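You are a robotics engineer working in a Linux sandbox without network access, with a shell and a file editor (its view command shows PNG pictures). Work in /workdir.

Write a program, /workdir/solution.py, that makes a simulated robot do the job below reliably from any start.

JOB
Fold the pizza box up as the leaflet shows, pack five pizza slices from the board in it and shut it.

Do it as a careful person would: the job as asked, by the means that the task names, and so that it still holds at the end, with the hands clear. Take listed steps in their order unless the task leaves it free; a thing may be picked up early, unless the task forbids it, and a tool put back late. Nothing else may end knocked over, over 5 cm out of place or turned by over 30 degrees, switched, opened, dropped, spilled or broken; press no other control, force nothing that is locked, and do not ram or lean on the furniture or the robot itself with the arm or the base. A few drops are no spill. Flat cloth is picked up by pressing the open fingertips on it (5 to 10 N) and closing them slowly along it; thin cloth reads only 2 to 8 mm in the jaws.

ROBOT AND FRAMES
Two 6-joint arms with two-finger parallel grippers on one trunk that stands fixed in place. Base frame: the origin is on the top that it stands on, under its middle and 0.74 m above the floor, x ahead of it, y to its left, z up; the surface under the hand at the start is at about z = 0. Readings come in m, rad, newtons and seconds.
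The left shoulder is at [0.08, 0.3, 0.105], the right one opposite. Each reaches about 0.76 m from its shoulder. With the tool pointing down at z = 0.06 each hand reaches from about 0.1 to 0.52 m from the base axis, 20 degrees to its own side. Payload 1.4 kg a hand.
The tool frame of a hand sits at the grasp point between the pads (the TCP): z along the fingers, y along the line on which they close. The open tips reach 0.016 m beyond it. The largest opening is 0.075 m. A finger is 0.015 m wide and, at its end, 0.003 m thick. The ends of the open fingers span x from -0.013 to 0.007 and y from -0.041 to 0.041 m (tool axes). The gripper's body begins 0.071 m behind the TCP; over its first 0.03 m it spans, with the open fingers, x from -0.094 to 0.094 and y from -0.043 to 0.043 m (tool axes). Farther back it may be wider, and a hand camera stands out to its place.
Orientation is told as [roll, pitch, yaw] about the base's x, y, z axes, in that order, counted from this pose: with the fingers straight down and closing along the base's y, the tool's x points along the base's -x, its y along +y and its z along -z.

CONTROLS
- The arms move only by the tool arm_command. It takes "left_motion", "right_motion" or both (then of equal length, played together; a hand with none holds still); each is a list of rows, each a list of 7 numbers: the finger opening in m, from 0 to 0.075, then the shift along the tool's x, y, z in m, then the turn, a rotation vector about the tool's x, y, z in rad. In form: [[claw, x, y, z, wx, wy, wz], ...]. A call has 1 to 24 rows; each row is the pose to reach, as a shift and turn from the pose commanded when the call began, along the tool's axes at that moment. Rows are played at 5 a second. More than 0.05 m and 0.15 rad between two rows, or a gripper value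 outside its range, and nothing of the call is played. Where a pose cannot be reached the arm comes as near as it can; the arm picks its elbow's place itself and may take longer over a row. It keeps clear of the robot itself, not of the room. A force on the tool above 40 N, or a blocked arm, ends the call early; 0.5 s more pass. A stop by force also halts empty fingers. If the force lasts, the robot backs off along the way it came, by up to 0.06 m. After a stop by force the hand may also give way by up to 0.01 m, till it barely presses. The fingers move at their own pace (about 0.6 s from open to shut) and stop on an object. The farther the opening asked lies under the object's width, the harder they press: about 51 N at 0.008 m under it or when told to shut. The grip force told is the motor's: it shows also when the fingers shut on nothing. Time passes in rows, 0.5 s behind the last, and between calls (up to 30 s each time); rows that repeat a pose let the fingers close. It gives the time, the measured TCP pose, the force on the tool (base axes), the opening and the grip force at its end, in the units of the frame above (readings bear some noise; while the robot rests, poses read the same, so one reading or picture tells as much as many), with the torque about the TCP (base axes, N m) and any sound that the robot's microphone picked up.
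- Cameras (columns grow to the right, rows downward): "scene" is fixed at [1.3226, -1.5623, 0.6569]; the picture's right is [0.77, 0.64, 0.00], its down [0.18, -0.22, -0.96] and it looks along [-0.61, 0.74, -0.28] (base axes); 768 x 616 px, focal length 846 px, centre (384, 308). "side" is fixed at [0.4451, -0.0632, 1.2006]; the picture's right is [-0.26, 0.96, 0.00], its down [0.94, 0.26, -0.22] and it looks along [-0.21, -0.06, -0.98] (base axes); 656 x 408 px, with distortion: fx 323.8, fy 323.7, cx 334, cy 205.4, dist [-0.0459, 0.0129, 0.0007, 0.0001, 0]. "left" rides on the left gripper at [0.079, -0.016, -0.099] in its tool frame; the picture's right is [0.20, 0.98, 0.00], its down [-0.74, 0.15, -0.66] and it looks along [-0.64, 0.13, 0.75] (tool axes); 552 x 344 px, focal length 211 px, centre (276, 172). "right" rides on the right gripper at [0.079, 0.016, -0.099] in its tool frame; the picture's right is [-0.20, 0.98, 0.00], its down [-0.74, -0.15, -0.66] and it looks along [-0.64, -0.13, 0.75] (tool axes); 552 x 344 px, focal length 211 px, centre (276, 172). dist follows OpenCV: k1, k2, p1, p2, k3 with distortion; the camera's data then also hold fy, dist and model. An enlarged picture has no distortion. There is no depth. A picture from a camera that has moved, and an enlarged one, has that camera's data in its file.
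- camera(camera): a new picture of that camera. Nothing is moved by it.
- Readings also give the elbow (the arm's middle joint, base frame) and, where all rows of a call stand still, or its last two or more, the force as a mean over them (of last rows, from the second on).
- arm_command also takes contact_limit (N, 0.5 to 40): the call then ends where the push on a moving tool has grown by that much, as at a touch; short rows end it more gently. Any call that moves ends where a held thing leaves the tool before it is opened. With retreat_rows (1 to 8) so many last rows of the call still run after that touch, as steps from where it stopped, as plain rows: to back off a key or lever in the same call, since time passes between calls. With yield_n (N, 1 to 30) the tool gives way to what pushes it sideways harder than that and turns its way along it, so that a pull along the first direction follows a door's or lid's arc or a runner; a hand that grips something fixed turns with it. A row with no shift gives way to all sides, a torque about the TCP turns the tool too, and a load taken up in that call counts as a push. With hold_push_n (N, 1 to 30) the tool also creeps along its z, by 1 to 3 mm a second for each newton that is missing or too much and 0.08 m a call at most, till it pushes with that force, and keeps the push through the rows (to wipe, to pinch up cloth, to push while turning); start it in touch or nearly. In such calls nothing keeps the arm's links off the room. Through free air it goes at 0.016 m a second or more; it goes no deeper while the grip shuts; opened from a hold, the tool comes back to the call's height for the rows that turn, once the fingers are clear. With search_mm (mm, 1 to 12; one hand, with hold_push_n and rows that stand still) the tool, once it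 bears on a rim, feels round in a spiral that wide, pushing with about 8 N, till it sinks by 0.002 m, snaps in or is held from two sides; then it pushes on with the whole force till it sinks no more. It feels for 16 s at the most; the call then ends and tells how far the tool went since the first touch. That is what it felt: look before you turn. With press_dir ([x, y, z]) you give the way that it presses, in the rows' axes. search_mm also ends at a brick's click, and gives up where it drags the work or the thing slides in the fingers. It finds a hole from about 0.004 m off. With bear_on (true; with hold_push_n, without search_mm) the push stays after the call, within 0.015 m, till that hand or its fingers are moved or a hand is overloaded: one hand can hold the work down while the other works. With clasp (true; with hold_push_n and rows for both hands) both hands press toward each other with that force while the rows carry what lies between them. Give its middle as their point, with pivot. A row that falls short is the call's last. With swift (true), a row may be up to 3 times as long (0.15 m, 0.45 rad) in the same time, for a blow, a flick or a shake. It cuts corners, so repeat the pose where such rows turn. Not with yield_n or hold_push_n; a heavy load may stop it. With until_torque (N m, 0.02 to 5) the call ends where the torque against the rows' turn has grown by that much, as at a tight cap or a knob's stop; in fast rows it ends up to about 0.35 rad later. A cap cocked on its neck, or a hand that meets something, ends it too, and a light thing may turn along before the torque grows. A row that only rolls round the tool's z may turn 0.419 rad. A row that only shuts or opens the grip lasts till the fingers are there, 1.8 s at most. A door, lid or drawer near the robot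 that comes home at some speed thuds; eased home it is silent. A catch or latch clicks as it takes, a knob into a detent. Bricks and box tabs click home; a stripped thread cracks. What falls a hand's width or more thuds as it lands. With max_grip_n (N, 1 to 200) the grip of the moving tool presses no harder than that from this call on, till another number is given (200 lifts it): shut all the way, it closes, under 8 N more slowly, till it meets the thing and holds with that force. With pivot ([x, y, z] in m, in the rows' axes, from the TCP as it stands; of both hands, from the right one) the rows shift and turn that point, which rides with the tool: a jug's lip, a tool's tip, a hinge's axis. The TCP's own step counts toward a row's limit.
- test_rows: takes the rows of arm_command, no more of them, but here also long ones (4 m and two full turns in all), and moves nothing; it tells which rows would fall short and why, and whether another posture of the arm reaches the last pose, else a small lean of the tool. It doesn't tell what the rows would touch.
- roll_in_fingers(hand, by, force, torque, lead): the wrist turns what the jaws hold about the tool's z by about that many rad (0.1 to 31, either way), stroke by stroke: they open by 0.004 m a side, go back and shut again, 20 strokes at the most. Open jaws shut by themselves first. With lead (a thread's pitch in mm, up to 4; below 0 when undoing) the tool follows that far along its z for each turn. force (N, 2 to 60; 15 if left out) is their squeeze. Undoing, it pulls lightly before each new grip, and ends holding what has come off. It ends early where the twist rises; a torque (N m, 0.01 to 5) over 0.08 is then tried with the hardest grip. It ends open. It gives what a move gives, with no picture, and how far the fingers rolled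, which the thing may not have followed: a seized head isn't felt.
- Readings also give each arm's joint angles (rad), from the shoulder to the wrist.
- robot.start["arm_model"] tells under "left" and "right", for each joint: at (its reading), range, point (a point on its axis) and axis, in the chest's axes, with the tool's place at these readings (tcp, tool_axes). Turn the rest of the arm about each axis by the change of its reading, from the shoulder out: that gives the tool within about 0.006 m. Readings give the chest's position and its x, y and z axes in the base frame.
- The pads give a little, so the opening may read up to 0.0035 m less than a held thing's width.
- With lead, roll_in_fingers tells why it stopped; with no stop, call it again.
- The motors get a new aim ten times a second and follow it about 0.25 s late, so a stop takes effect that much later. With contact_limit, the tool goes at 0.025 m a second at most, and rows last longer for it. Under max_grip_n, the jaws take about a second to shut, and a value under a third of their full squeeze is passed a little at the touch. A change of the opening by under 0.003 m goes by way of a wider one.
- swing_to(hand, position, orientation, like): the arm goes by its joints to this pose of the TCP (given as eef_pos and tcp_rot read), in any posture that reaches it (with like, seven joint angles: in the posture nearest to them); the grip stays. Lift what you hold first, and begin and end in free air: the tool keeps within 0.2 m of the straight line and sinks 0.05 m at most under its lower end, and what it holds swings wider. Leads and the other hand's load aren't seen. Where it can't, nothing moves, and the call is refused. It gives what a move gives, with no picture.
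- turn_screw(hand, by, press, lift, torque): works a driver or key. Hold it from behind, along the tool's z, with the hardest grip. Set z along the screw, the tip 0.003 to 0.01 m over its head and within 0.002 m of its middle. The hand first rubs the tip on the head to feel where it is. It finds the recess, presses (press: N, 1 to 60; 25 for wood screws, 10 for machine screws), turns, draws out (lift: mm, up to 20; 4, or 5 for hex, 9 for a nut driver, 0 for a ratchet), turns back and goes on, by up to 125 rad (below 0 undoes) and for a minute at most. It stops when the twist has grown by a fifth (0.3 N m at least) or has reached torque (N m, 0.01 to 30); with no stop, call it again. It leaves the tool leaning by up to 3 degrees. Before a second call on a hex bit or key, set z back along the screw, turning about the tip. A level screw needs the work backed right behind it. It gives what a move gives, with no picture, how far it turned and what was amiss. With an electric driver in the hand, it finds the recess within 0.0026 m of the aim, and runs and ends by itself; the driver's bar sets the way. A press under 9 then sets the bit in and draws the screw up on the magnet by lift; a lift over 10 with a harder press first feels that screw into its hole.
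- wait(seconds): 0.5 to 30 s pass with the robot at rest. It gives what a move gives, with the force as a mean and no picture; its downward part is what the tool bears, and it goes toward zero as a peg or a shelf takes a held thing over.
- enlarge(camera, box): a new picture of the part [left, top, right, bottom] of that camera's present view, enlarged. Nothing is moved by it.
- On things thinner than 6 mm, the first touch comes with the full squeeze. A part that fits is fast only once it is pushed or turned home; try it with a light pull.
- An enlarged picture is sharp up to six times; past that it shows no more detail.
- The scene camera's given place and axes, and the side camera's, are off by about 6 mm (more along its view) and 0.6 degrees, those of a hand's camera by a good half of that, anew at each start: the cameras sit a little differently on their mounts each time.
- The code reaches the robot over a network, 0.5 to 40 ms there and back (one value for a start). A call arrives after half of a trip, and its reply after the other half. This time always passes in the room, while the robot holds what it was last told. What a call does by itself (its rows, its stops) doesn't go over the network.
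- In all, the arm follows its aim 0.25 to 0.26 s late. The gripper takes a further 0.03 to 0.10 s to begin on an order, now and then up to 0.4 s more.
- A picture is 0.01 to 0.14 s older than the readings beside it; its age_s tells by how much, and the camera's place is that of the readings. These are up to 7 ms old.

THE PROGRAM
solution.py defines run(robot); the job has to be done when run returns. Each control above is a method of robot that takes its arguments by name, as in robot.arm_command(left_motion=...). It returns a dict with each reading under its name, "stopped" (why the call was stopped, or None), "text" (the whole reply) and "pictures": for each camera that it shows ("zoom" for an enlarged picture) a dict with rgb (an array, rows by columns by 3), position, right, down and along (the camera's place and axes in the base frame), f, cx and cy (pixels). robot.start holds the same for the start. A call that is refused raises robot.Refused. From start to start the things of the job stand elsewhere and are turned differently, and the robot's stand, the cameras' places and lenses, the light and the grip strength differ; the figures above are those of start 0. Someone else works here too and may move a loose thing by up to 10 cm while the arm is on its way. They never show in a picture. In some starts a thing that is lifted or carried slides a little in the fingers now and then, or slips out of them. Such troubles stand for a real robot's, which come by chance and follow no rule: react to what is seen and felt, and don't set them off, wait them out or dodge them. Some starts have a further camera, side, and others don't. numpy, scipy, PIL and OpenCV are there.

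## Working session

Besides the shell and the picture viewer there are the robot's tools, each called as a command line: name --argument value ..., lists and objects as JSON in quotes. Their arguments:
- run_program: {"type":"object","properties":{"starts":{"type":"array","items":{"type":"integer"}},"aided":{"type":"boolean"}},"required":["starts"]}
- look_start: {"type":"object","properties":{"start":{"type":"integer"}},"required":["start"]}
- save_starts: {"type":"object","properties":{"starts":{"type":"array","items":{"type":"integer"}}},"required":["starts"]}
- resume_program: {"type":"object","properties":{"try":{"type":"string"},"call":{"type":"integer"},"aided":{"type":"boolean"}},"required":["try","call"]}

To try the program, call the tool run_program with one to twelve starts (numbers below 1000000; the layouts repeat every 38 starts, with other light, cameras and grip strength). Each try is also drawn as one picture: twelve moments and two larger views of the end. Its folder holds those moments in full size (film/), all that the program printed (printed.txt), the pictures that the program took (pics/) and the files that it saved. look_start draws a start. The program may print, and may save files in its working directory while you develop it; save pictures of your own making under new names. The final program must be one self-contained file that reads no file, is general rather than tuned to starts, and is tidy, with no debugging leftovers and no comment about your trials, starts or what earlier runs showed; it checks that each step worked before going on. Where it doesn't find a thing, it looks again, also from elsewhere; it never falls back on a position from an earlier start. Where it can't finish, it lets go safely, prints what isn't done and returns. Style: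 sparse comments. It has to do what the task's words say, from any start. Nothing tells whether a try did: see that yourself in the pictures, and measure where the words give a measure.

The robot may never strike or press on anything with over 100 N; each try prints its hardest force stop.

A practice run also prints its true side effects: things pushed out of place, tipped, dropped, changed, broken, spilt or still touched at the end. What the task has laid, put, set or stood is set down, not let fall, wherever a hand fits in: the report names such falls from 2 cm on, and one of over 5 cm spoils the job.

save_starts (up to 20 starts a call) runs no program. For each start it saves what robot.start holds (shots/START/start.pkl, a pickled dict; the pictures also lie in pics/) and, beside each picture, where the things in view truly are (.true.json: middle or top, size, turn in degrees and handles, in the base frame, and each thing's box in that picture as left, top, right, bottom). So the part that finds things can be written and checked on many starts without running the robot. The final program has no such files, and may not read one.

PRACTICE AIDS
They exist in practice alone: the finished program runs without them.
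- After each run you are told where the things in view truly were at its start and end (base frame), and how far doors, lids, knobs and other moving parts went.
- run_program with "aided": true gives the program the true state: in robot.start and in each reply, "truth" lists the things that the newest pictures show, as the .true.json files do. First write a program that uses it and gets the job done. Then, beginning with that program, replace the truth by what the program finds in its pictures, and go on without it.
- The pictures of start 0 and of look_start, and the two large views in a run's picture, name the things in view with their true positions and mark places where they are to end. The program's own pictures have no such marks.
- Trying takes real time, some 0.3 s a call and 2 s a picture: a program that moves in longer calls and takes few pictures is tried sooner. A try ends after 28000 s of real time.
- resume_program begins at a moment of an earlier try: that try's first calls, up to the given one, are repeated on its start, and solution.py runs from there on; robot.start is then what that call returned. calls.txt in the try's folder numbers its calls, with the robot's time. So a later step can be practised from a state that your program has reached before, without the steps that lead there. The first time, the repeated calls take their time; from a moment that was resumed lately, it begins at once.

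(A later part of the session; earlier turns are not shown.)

View /workdir/pics/m.png

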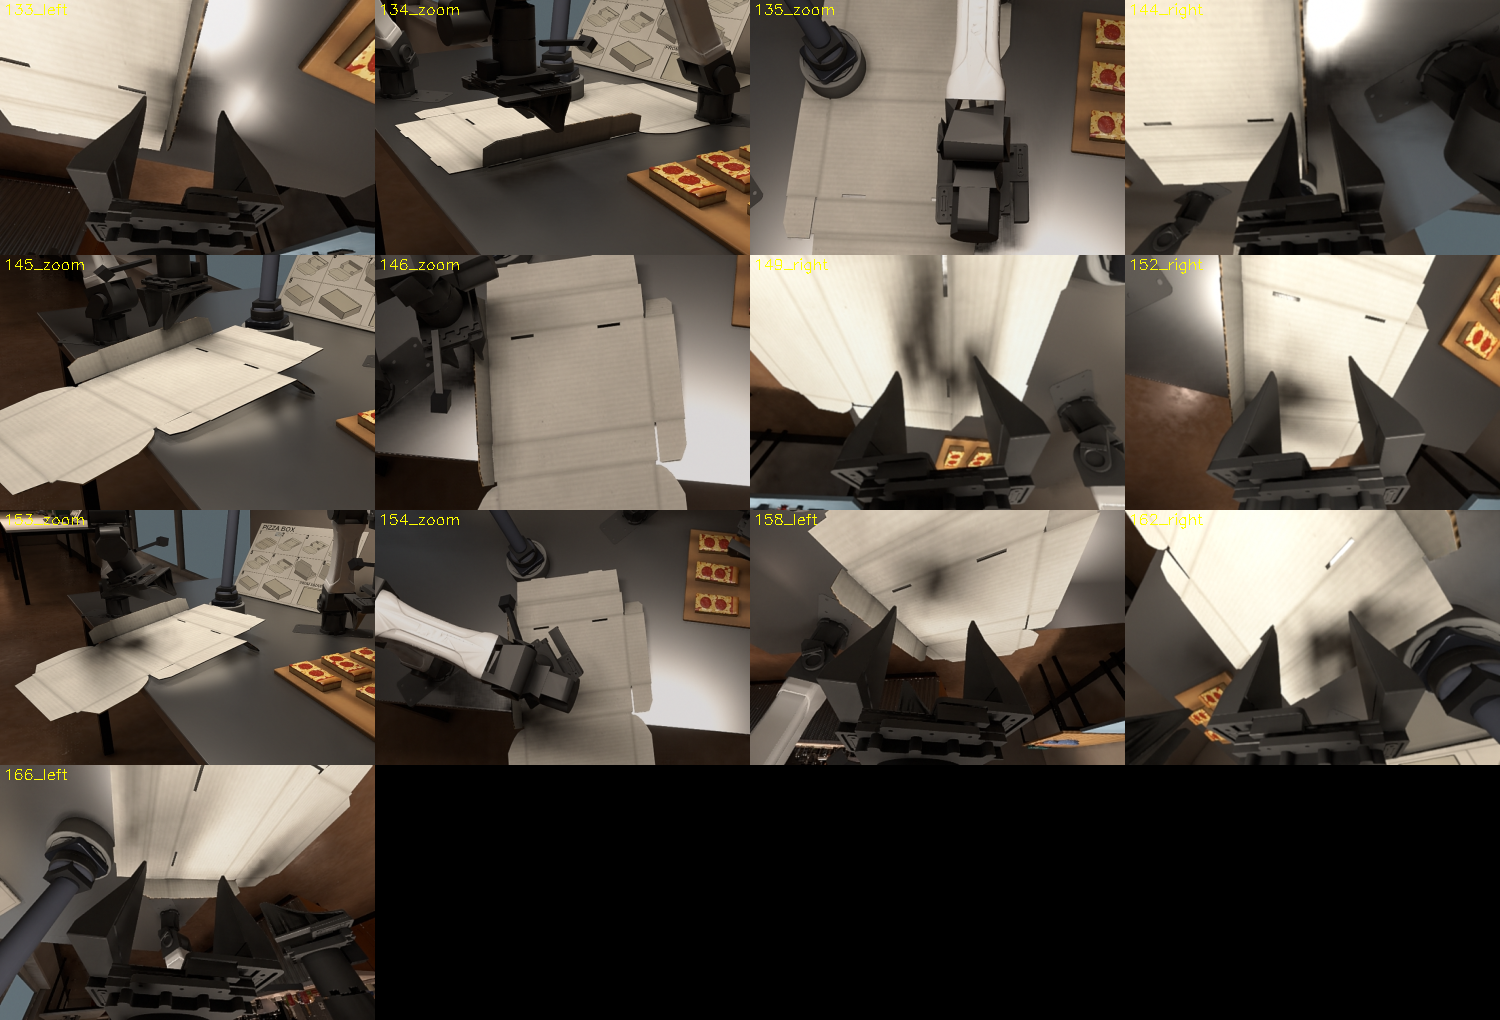

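```bash
cd /workdir && cat src/packer.py
```

```text
EYE, GAZE = vec(0.079, 0, -0.099), vec(-0.31, 0, 0.95)
SIGHTS = [(roll, turn(Y, -rad(lean)) @ turn(X, rad(side)) @ turn(Z, rad(roll)) @ DOWN)
          for roll in range(-100, 101, 25) for lean in (-15, 0, 12, 24, 36) for side in (-20, 0, 20)]


SURVEYS = [((0.4, 0.5, 50), (0.42, 0.24, 0), (0.3, 0.05, -75)), ((0.15, 0.6, 75), (0.58, 0.35, 0), (0.5, 0.0, -50), (0.15, 0.12, -100))]
PORTIONS = len(BERTHS)
ATTEMPTS = {'pry': 24, 'press': 8, 'flatten': 3, 'trim': 2, 'crack': 8, 'tuck': 4, 'raise': 8, 'lock': 8, 'shut': 8, 'drag': 40}


class Stuck(Exception):
    """The work can't go on."""


class Watcher(Hands):
    """Keeps track of the box and the pizza with the cameras."""

    def peer(self, hand, target, distance, roll=0, tilt=20):
        """Takes the hand's camera to where it sees the target past the fingers, and gives its picture, or None."""
        w, chain = self.world, self.world.chain[hand]
        facing = turn(Z, math.atan2(*(target[:2] - chain.base)[::-1]))
        options = [(abs(r - roll) / 60 + abs(deg(math.acos(-(R @ GAZE)[2])) - tilt) / 40 + 3 * (k - 1),
                    pose(target - facing @ R @ (k * distance * GAZE + EYE), facing @ R)) for r, R in SIGHTS for k in (1, 1.25, 1.5)]
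        cost, Ts = (np.array(a) for a in zip(*options))
        q, room = w.reach(hand, Ts)
        things = Space([TABLE_SLAB] + card_slabs(w.box(), w.folds()) + self.site.slabs(), POST_BALLS)
        clear = ((i, balls) for i in [i for i in np.argsort(cost) if room[i] > 0.15][:40] for balls in [arm_balls(chain, q[i], OPEN)]
                 for free in [things.clearance(balls)] if free.min() > 0.003 and free[:len(HAND_BALLS)].min() > 0.03)
        for i, balls in itertools.islice(clear, 4):
            try:
                self.make_room(other(hand), balls)
                if self.route(hand, Step(Ts[i], OPEN), effort=15):
                    self.travel(hand, Step(Ts[i], OPEN))
                    return self.view(hand)
            except Snag:
                return self.recover()

    def nearest(self, point):
        return sorted(HANDS, key=lambda hand: abs(np.linalg.norm(self.world.chain[hand].base - point[:2]) - 0.3))

    def glances(self, target, distance, hands):
        """Pictures of a spot from one place after another."""
        for hand, roll, farther in ((0, 0, 1), (0, 60, 1.2), (1, 0, 1.2), (0, -60, 1), (1, -50, 1.4)):
            view = self.peer(hands[hand], target, distance * farther, roll * (1 if hands[hand] == 'left' else -1), 15)
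            if view:
                yield view

    def fixed_views(self, around, half):
        return [self.view(camera, around, half) for camera in self.fixed]

    def survey(self, spots):
        views = self.fixed_views((0.3, 0.22, 0), 0.45) + self.fixed_views((0.3, -0.22, 0), 0.45)
        for hand, s in zip(HANDS, (1, -1)):
            views += [self.peer(hand, vec(x, s * y, 0), 0.38, s * roll, 30) for x, y, roll in spots]
        return [view for view in views if view]

    def get_bearings(self):
        """Finds the blank, learns the errors of arms and cameras on it, and finds the pizza and the table."""
        w, views = self.world, [View(camera, picture, self.now) for camera, picture in self.robot.start['pictures'].items()]
        for spots in SURVEYS:
            views += self.survey(spots)
            if find_blank(w, views):
                break
        else:
            raise Stuck('the box was not found')
        # Seen from above, glare on the table can hide the card's edges.
        self.fixed = [camera for camera in self.fixed if camera == 'scene' or any(w.merit(view) > 20 for view in views if view.camera == camera)]
        self.find_pizza(views)
        spots = apply(w.box(), [(u, v, 0) for u in (-0.13, 0.08) for v in (-0.09, 0.09)])
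        for hand in self.nearest(w.x)[::-1]:
            order = np.argsort(np.abs(np.linalg.norm(spots[:, :2] - w.chain[hand].base, axis=1) - 0.3))
            for spot, roll, tilt in zip(spots[order[[0, 1, 0, 2]]], (0, 75, -75, 0), (20, 25, 25, 42)):
                view = self.peer(hand, spot, 0.21, roll, tilt)
                settle(w, [view] if view else [])
        self.find_pizza()
        self.site.table, self.site.half = find_table(w, views, self.site.board)
        self.look(None, [w.folds()], [])

    def pizza_views(self):
        middle = self.site.board[:3, 3]
        if np.linalg.norm(middle) < 2:
            for k, view in enumerate(self.glances(middle, 0.32, self.nearest(middle))):
                yield [view] + self.fixed_views(middle, 0.4) * (k == 1)
        for spots in SURVEYS:
            yield self.survey(spots)

    def find_pizza(self, views=()):
        """Looks the board over, and then farther afield, till all slices that aren't packed are found. Gives their number."""
        site, seen, sightings = self.site, [], []
        for batch in itertools.chain([views] * bool(views), self.pizza_views()):
            seen += batch
            sightings += [(worth * (0.6 if view.camera == 'scene' else 1), T, view) for view in batch
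                          for worth, T in find_slices(self.world, view, vec(0.3, 0), 0.8, BOARD[2])]
            places = [T[:3, 3] for _, T in distinct([s[:2] for s in sightings])]
            if places or np.linalg.norm(site.board[:3, 3]) < 2:
                near = site.board[:3, 3] if np.linalg.norm(site.board[:3, 3]) < 2 else np.median(places, 0)
                site.board = find_board(self.world, seen, near)
            found = [s for worth, T, view in sightings for s in ([(worth, T)] if outside(site.board, BOARD, T[:3, 3]) < 0 else
                                                                 find_slices(self.world, view, T[:3, 3], 0.07, 0.002))]
            site.slices = [T for _, T in distinct(found) if self.berth_of(T) not in range(self.packed)]
            if len(site.slices) + self.packed >= PORTIONS:
                break
        if not site.slices and self.packed < PORTIONS:
            raise Stuck('no more pizza was found')
        count, site.slices = len(site.slices), site.slices[:PORTIONS - self.packed]
        return count

    def berth_of(self, T):
        """The number of the place in the box that this slice lies in, if any."""
        T = inv(self.world.box()) @ T
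        off = np.abs(np.array(BERTHS)[:, 1] - T[1, 3])
        if off.min() < 0.023 and abs(T[0, 3]) < 0.03 and abs(T[0, 1]) > 0.85:
            return off.argmin()

    def slices_in_box(self, view):
        box = self.world.box()
        return [s for s in find_slices(self.world, view, box[:3, 3], 0.17, THICK) if outside(box, vec(0.079, 0.126), s[1][:3, 3]) < 0]

    def check_packed(self, hand):
        """Counts the slice just laid, unless it is seen to lie astray or outside the box."""
        found, berths, target = [], [], apply(self.world.box(), (0, BERTHS[self.packed][1] * 0.7, 0.02))
        for view in itertools.chain([self.view(hand)], itertools.islice(self.glances(target, 0.22, (hand, other(hand))), 2)):
            found = distinct(found + self.slices_in_box(view))
            berths = [self.berth_of(T) for _, T in found]
            if self.packed in berths:
                self.packed += 1
                return
        if any(berth not in range(self.packed) and self.picks(T) for berth, (_, T) in zip(berths, found)):
            raise Snag('the slice lies astray')
        self.packed += 1
        if self.packed + self.find_pizza() > PORTIONS:
            self.packed -= 1
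            raise Snag('the slice was left behind')

    def check_slice(self, hand, piece):
        found = [T for _, T in find_slices(self.world, self.view(hand), piece[:3, 3], 0.1, piece[2, 3])
                 if gap(T, piece)[0] < 0.026 and abs(T[:3, 1] @ piece[:3, 1]) > 0.95]
        if not found:
            raise Snag('the slice is not where it was')
        return found[0] @ flat_pose(0, 0, math.pi * (found[0][:3, 1] @ piece[:3, 1] < 0))

    def check_box(self, hand):
        w, views = self.world, [self.view(hand)]
        before = w.box()
        if best_of(w, views, [(0, 0.003, NAMES)])[1] < 25:
            views += self.fixed_views(before[:3, 3] + 0.03 * Z, 0.3)
            if not best_of(w, views, [(0, 0.003, NAMES)])[0]:
                raise Snag('the box is not where it was')
        if gap(before, w.box())[0] > 0.015:
            raise Snag('the box has moved')
        return w.box()

    def lid_views(self):
        return [self.view(hand) for hand in HANDS] + self.fixed_views(self.world.box()[:3, 3] + 0.06 * Z, 0.28)

    def follow_box(self):
        views, before = self.lid_views(), self.world.state()
        if best_of(self.world, views, [(0, shift, NAMES) for shift in (0.005, 0.012, 0.025)])[1] < 100:
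            self.world.restore(before)

    def lid_down(self, angles):
        back, lid = (deg(self.world.fold(name)) for name in ('back', 'lid'))
        return abs(back - angles['back']) < 15 and back + lid > angles['back'] + angles['lid'] - 7.5

    def sees_lid(self, hoped, otherwise):
        """Whether the pictures show the lid down at the hoped angles rather than at the other ones."""
        w, views, fits = self.world, self.lid_views(), []
        before = w.state(views)
        for angles in (otherwise, hoped):
            w.restore(before)
            w.bend(angles, 0.05)
            if angles is hoped:
                w.bend({'back': hoped['back']}, 0.012)
            merit = best_of(w, views, [(0, shift, NAMES) for shift in (0.004, 0.008, 0.015)])[1]
            fits.append((merit * (self.lid_down(hoped) == (angles is hoped)), w.state()))
        down = bool(fits[1][0] > 1.3 * fits[0][0] + 180)
        w.restore(fits[down][1])
        return down

    def look(self, hand, likely, doubtful):
        """Brings the estimate of the box up to date, with more pictures till the doubtful folds are sure."""
        w = self.world
        for name, angle in w.folds().items():
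            if not (name in LOCKED and locked(w.folds())):
                w.assume(w.index(name), angle, 0.06 if name in ('back', 'lid') and w.fold('back') + w.fold('lid') > 0.15 else 0.03 * (abs(angle) > 0.02))

        def middle(names):
            frames = w.frames()
            return np.mean([apply(frames[NAMES.index(name)], (*PANELS[name]['outline'].mean(0), 0)) for name in names], 0)

        views = [self.view(hand)] * bool(hand) + self.fixed_views(middle(['base', 'back', *doubtful[:1]]), 0.3) if hand else []
        target = middle(['base', *doubtful[:1] * 2])
        hands = (hand, other(hand)) if hand else self.nearest(target)
        before, more = w.state(), self.glances(target, 0.22, hands)
        for attempt in range(5):
            sure = study(w, views[-5:], likely, doubtful, attempt > 0) if views else None
            if sure is None and attempt == 3 and best_of(w, views[-3:], [(move, 0.03, NAMES) for move in FAR_ABOUT])[1] > 100:
                before = w.state()
                sure = study(w, views[-5:], likely, doubtful)
            if sure is not None and (attempt >= 3 or all(s > 0.85 for names, s in sure.items() if set(names) & set(doubtful))):
                return
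            views += itertools.islice(more, 1)
            if sure is None and attempt == 1:
                views += self.fixed_views(target, 0.45)
            w.restore(before)
        raise Stuck('the box was lost from sight')

    def recover(self, busy=None, top=0.0):
        """Puts back a slice that is still held, opens both hands and backs them off the work, the busy one to this height."""
        if self.carrying and self.width(self.carrying) > 0.025:
            with contextlib.suppress(Snag):
                self.put_back()
        for hand in sorted(HANDS, key=lambda h: h == self.holding):
            T, jaw = self.tool(hand), min(OPEN, self.width(hand) + 0.02)
            back = -0.035 * T[:3, 2] + 0.025 * Z
            rise = (top - apply(T, (0, 0, TIP))[2]) * (hand == busy)
            if rise > 0 or hand == self.holding or self.space(hand).clearance(self.balls(hand))[:FINGERS].min() < 0.012:
                self.rebase(hand, jaw)
                with contextlib.suppress(Snag):
                    self.move(hand, Step(T, jaw))
                    self.move(hand, *[Step(shifted(T, d), jaw) for d in (back, back + max(0, rise - back[2]) * Z)], max_grip_n=200)
        self.holding = self.carrying = None


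class Packer(Watcher):
    """Decides what is to do next, does it, and looks at what came of it."""

    def __init__(self, robot):
        super().__init__(robot)
        self.attempts, self.setbacks = collections.Counter(), collections.Counter()
        self.pick_lists, self.reached = {}, {}
        self.latched = self.stocked = self.closed = False

    def angles(self):
        return {name: deg(angle) for name, angle in self.world.folds().items()}

    def spent(self, job):
        return self.attempts[job.name] >= ATTEMPTS.get(job.name[0], 8) or self.cramped[job.name] > (0 if job.optional else 4)

    def picks_of(self, piece):
        key = (len(self.site.slices), piece.tobytes())
        if key not in self.pick_lists or any(pick[1] is not piece for pick in self.pick_lists[key].values()):
            self.pick_lists[key] = self.picks(piece)
        return self.pick_lists[key]

    def jobs(self):
        self.site.slices.sort(key=lambda T: (T[2, 3] > 0.006 or not self.picks_of(T), not handy(self.picks_of(T)), -len(self.picks_of(T))))
        picks = [self.picks_of(T) for T in self.site.slices]
        picks[1:] = [pick if handy(pick) else {(self.nearest(T[:3, 3])[0], 0): None} for pick, T in zip(picks[1:], self.site.slices[1:])]
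        self.reached = {name: max(angle, self.reached.get(name, 0)) for name, angle in self.angles().items()}
        jobs = coming_jobs(self.angles(), self.latched, self.packed, picks, self.reached)
        for job in jobs:
            if not self.cramped[job.name] and self.attempts[job.name] < 2:
                job.holds = job.holds[:1]
        return [job for job in jobs if not (job.optional and self.spent(job))]

    def work(self):
        while not self.closed:
            jobs = self.jobs()
            if jobs[0].rank >= 6 and self.packed < PORTIONS and not (self.stocked and self.site.slices):
                self.let_go()
                self.find_pizza()
                self.stocked = True
                continue
            if jobs[0].rank == 6 and not handy(jobs[0].picks) and self.attempts['shift', self.packed] < 3:
                self.shift_slice()
                continue
            ready = [job for job in ready_jobs(jobs) if not self.spent(job)]
            if not ready or self.attempts['drag', 'box'] >= ATTEMPTS['drag']:
                raise Stuck('the step "%s %s" did not succeed' % jobs[0].name)
            choice = self.choose([job for job in ready if self.setbacks[job.name] < 3])
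            if choice:
                self.attempt(*choice)
            else:
                self.move_box(jobs, ready)

    def attempt(self, job, hand, way, *how):
        (verb, panel), before, snagged = job.name, self.world.folds(), False
        self.attempts[job.name] += 1
        self.clicks = 0
        try:
            self.perform(job, hand, way, *how)
            if job.picks:
                self.check_packed(hand)
        except Snag:
            snagged, self.stocked = True, False
            self.recover(hand, way.sweep[:, 2].max(initial=0.05) + 0.015)
        if verb == 'shut' and not snagged and self.sees_lid(SHUT, {'back': 43, 'lid': 48, 'flap': deg(before['flap'])}):
            self.closed = True
            return
        doubtful = {'slice': [], 'lid': ['lid'] + ['flap'] * (verb == 'shut')}.get(panel, [panel])
        doubtful += ['side' + panel[-1]] * (kind(panel) in ('ear', 'heel')) + ['side+', 'ear+', 'side-', 'ear-'] * (verb == 'lock')
        if verb == 'lock' and self.clicks >= 2:
            self.latched, doubtful = True, []
            self.world.latch()
        if snagged or not job.picks:
            hoped = {**before, **{name: rad(a) for name, a in job.after.items()}}
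            self.look(hand, [before, self.world.folds(), hoped], doubtful)
        self.closed = verb == 'shut' and not snagged and self.lid_down(SHUT)
        self.latched |= bool(verb == 'lock' and locked(before) and locked(self.world.folds()))
        chain = next((names for names in CHAINS if panel in names), ())
        gain = sum(self.world.fold(name) - before[name] for name in chain)
        if (snagged if job.picks else gain < rad(3) or verb in ('lock', 'shut')):
            self.tries[job.name] += 1
            self.setbacks[job.name] += 1

    def shift_slice(self):
        self.attempts['shift', self.packed] += 1
        try:
            self.bring_nearer(self.site.slices[0])
            self.stocked = False
        except NoPlace:
            self.attempts['shift', self.packed] += 3
        except Snag:
            self.stocked = False
            self.recover()

    def move_box(self, jobs, ready):
        before, shun = self.world.folds(), any(self.setbacks[job.name] >= 3 for job in ready)
        self.attempts['drag', 'box'] += 1
        self.setbacks.clear()
        try:
            self.look(self.relocate(jobs, ready, shun), [before], [])
        except NoPlace:
            self.cramped.update(job.name for job in ready if not shun)
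            if self.cramped[ready[0].name] == 2:
                self.look(None, [before], [job.name[1] for job in ready if job.name[1] in FOLDS] + ['lid'])
        except Snag:
            self.recover()
            self.look(None, [before], ['side+', 'side-'] * (not self.latched))


def run(robot):
    packer = Packer(robot)
    try:
        packer.get_bearings()
        packer.work()
        print('The box is folded, packed and shut.')
    except (Stuck, Snag) as reason:
        print(f'Not done: {reason}; {packer.packed} of {PORTIONS} slices are packed.')
    with contextlib.suppress(Snag):
        packer.let_go()
    packer.recover()
```

```bash
cd /workdir && cat src/jobs.py && cat src/site.py
```

```text
BASE_SPOTS = [(u, v) for u in (-0.045, 0, 0.04) for v in (-0.07, 0, 0.07)]
LOCK_SPOTS = [(u, v) for u in (-0.048, -0.03, -0.005) for v in (-0.08, -0.04, 0, 0.04, 0.08)]
FLAT_SPOTS = BASE_SPOTS + [(u, v) for u in (-0.18, -0.105, 0.105, 0.155) for v in (-0.06, 0, 0.06)]


def crease_ways(make, name, *options):
    return lambda: [make(name, s, flip, *args) for s in PLACES[kind(name)] for flip in (1, -1) for args in options]


def pry_ways(name, now):
    return crease_ways(lever, name, *[(now, dip) for dip in ((3.3, 2.4, 4.2) if now < 4 else (3.3,))])


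def press_ways(name, now, top):
    return crease_ways(press_over, name, *[(now, top, roll) for roll in (32, 40, 48)])


def ear_ways(name, side, now, tops):
    def make():
        ways = [tuck(name, flip, pitch, side, now, tops[0] + {'ear': -6, 'heel': 8}[kind(name)]) for flip in (1, -1) for pitch in (0, 20, -20) if now >= 40]
        for flip, lean, top in itertools.product((1, -1), (0, 15, -15), tops):
            ways.append(turn_ear(name, flip, lean, side, now, top))
            ways[-1].cost += (tops[0] - top) / 40
        return ways
    return make


def front_ways(make, front, curl, *leans):
    return lambda: [make(s, flip, front, curl, *lean) for s in PLACES['inner'] for flip in (1, -1) for lean in itertools.product(*leans)]


def slice_ways(berth, picks):
    return lambda: [lay_slice(berth, pitch, flip, hands) for pitch in PITCHES for flip in (1, -1)
                    for hands in [[hand for hand in HANDS if (hand, pitch) in picks]] if hands]


def lid_ways(now):
    return lambda: [raise_lid(wing, flip, now, top, pitches) for wing in ('wing+', 'wing-') for flip, top, pitches in (
        (1, 95, (0, 55)), (1, 85, (0, 45)), (1, 85, (20, 45)), (1, 65, (0, 25)), (1, 65, (-15, 25)), (1, 65, (20, 25)),
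        (-1, 65, (0, 50)), (-1, 65, (20, 50)))]


def shut_ways(rest, flap):
    return lambda: [shut_lid(s, flip, rest, flap, tilts, lean) for s in (0, 0.03, -0.03, 0.06, -0.06) for flip in (1, -1)
                    for tilts in ((28, 25, 31), (25, 10, 27)) for lean in (0, 12, 25, -15)]


def coming_jobs(angles, latched, packed, picks, reached):
    """What is left to do, in the leaflet's order, with the angles that each job is expected to meet.

    A panel that has once reached its angle may read a little less without being pressed again."""
    a, jobs = dict(angles), []

    def add(name, rank, make, busy, *holds, **after):
        jobs.append(Job(name, rank, a, after, make, busy, holds, optional=name[0] in ('flatten', 'tuck', 'trim') or name == ('raise', 'lid')))
        a.update(after)

    def raise_panel(name, rank, busy, enough, square=0, top=170):
        if a[name] < 33:
            add(('pry', name), rank, pry_ways(name, a[name]), busy, **{name: 45})
        if a[name] < enough:
            add(('press', name), rank, press_ways(name, a[name], top), busy, **{name: 76})
        if min(reached[name], a[name] + 4) < square:
            add(('flatten', name), rank, crease_ways(flatten, name, (a[name], 171)), busy, **{name: 91})

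    def turn_in(name, rank, enough, spots):
        side, top = 'side' + name[-1], {'ear': 156, 'heel': 161}[kind(name)]
        if a[name] < 40:
            add(('crack', name), rank, ear_ways(name, a[side], a[name], (top, 120, 90)), [side, name], spots, **{name: 55})
        if a[name] < enough:
            add(('tuck', name), rank, ear_ways(name, a[side], a[name], (top + 4 * (a[name] > 0.95 * enough),)), [side, name], spots, **{name: 87})

    wall, top = ['front', 'rim', 'inner', 'ear+', 'ear-'], ['back', 'lid', 'flap', 'wing+', 'wing-']
    curl, lid = a['rim'] + a['inner'], (a['back'], a['lid']) if a['back'] + a['lid'] >= 12 else (a['back'] + a['lid'], 0)
    if not latched:
        for s in '+-':
            if max(a['ear' + s], a['heel' + s]) < 25:
                raise_panel('side' + s, 0, [n + s for n in ('side', 'ear', 'heel')], 60, 80)
        for name, enough in (('ear+', 79), ('ear-', 79), ('heel+', 84), ('heel-', 84)):
            turn_in(name, 1, enough, FLAT_SPOTS if a['front'] < 5 else BASE_SPOTS)
        if a['front'] < (38 if curl > CURLED else 26):
            if a['front'] < 5 and curl < 17:
                add(('pry', 'inner'), 2, pry_ways('inner', curl), wall[:3], rim=22)
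            add(('raise', 'front'), 3, front_ways(raise_front, a['front'], a['rim'] + a['inner'], (30, 20)), wall,
                [p for p in BASE_SPOTS if p[0] >= 0], front=38, rim=25)
        add(('lock', 'front'), 3, front_ways(lock_front, a['front'], a['rim'] + a['inner'], (20, 8), (0, 14, -14, 26, -26)), wall,
            'side', LOCK_SPOTS, **dict.fromkeys(wall + ['side+', 'side-'], 90))
    if sum(lid) < 12:
        a.update(back=0, lid=0)
        for name in ('wing+', 'wing-'):
            raise_panel(name, 4, [name], 58, 87)
        # The flap is left short of square, so that it wedges the lid shut; it comes last, as the work on the wings bends it back.
        raise_panel('flap', 4.5, ['flap'], 58, top=146)
        if a['flap'] < 69:
            add(('trim', 'flap'), 4.5, press_ways('flap', a['flap'], 148), ['flap'], flap=78)
    if lid[0] < 12:
        # A rear ear that has sprung out would block the back wall.
        for name in ('heel+', 'heel-'):
            turn_in(name, 4.8, 82, BASE_SPOTS)
        add(('raise', 'lid'), 5, lid_ways(lid), top, [p for p in BASE_SPOTS if p[0] <= 0], back=25)
    for berth, pick in enumerate(picks, packed):
        jobs.append(Job((f'pack{berth}', 'slice'), 6, a, {}, slice_ways(berth, pick), picks=pick))
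    add(('shut', 'lid'), 7, shut_ways((a['back'], a['lid']), np.clip(a['flap'], 55, 85)), top + ['front', 'rim', 'inner'], 'stop', back=43, lid=40)
    return jobs


def ready_jobs(jobs):
    first = {}
    for job in jobs:
        if job.rank == jobs[0].rank:
            first.setdefault(job.name[1], job)
    return list(first.values())


BOARD = vec(0.1175, 0.15, 0.012)
FEET = [(flat_pose(0.06, y, 0), vec(0.042, 0.102, 0.05)) for y in (0.3, -0.3)] + [(np.eye(4), vec(0.055, 0.055, 0.07))]
SLICE = vec(0.021, 0.0525, 0.02)


def outside(frame, half, xy):
    """The distance of points from a rectangle on the table; below zero inside it."""
    d = np.abs((xy[..., :2] - frame[:2, 3]) @ frame[:2, :2]) - half[:2]
    return np.linalg.norm(np.maximum(d, 0), axis=-1) + np.minimum(d.max(-1), 0)


class Site:
    """The table and what stands on it besides the box."""

    def __init__(self, table, half, board, slices):
        self.table, self.half, self.board, self.slices = table, half, board, slices

    def slabs(self):
        return [(self.board, BOARD * (-1, -1, 0), BOARD)] + [(T, SLICE * (-1, -1, 0), SLICE) for T in self.slices] + [
            (foot, half * (-1, -1, 0), half) for foot, half in FEET[:2]]

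    def support(self, xy):
        return -outside(self.table, self.half, xy)

    def room(self, xy, height):
        """The room to spare around points of the card that are at this height: to the board, the stand and the feet."""
        free = np.ones((len(xy), 3))
        free[:, 1] = xy[:, 0] - 0.09 + np.maximum(0, 0.42 - np.abs(xy[:, 1]))
        if height < 0.016:
            free[:, 0] = outside(self.board, BOARD, xy) - 0.015
        elif height < 0.04 and self.slices:
            free[:, 0] = np.min([outside(T, SLICE, xy) for T in self.slices], 0) - 0.012
        if height > 0.0045:
            free[:, 2] = np.min([outside(foot, half, xy) for foot, half in FEET], 0) - 0.02
        return free
```

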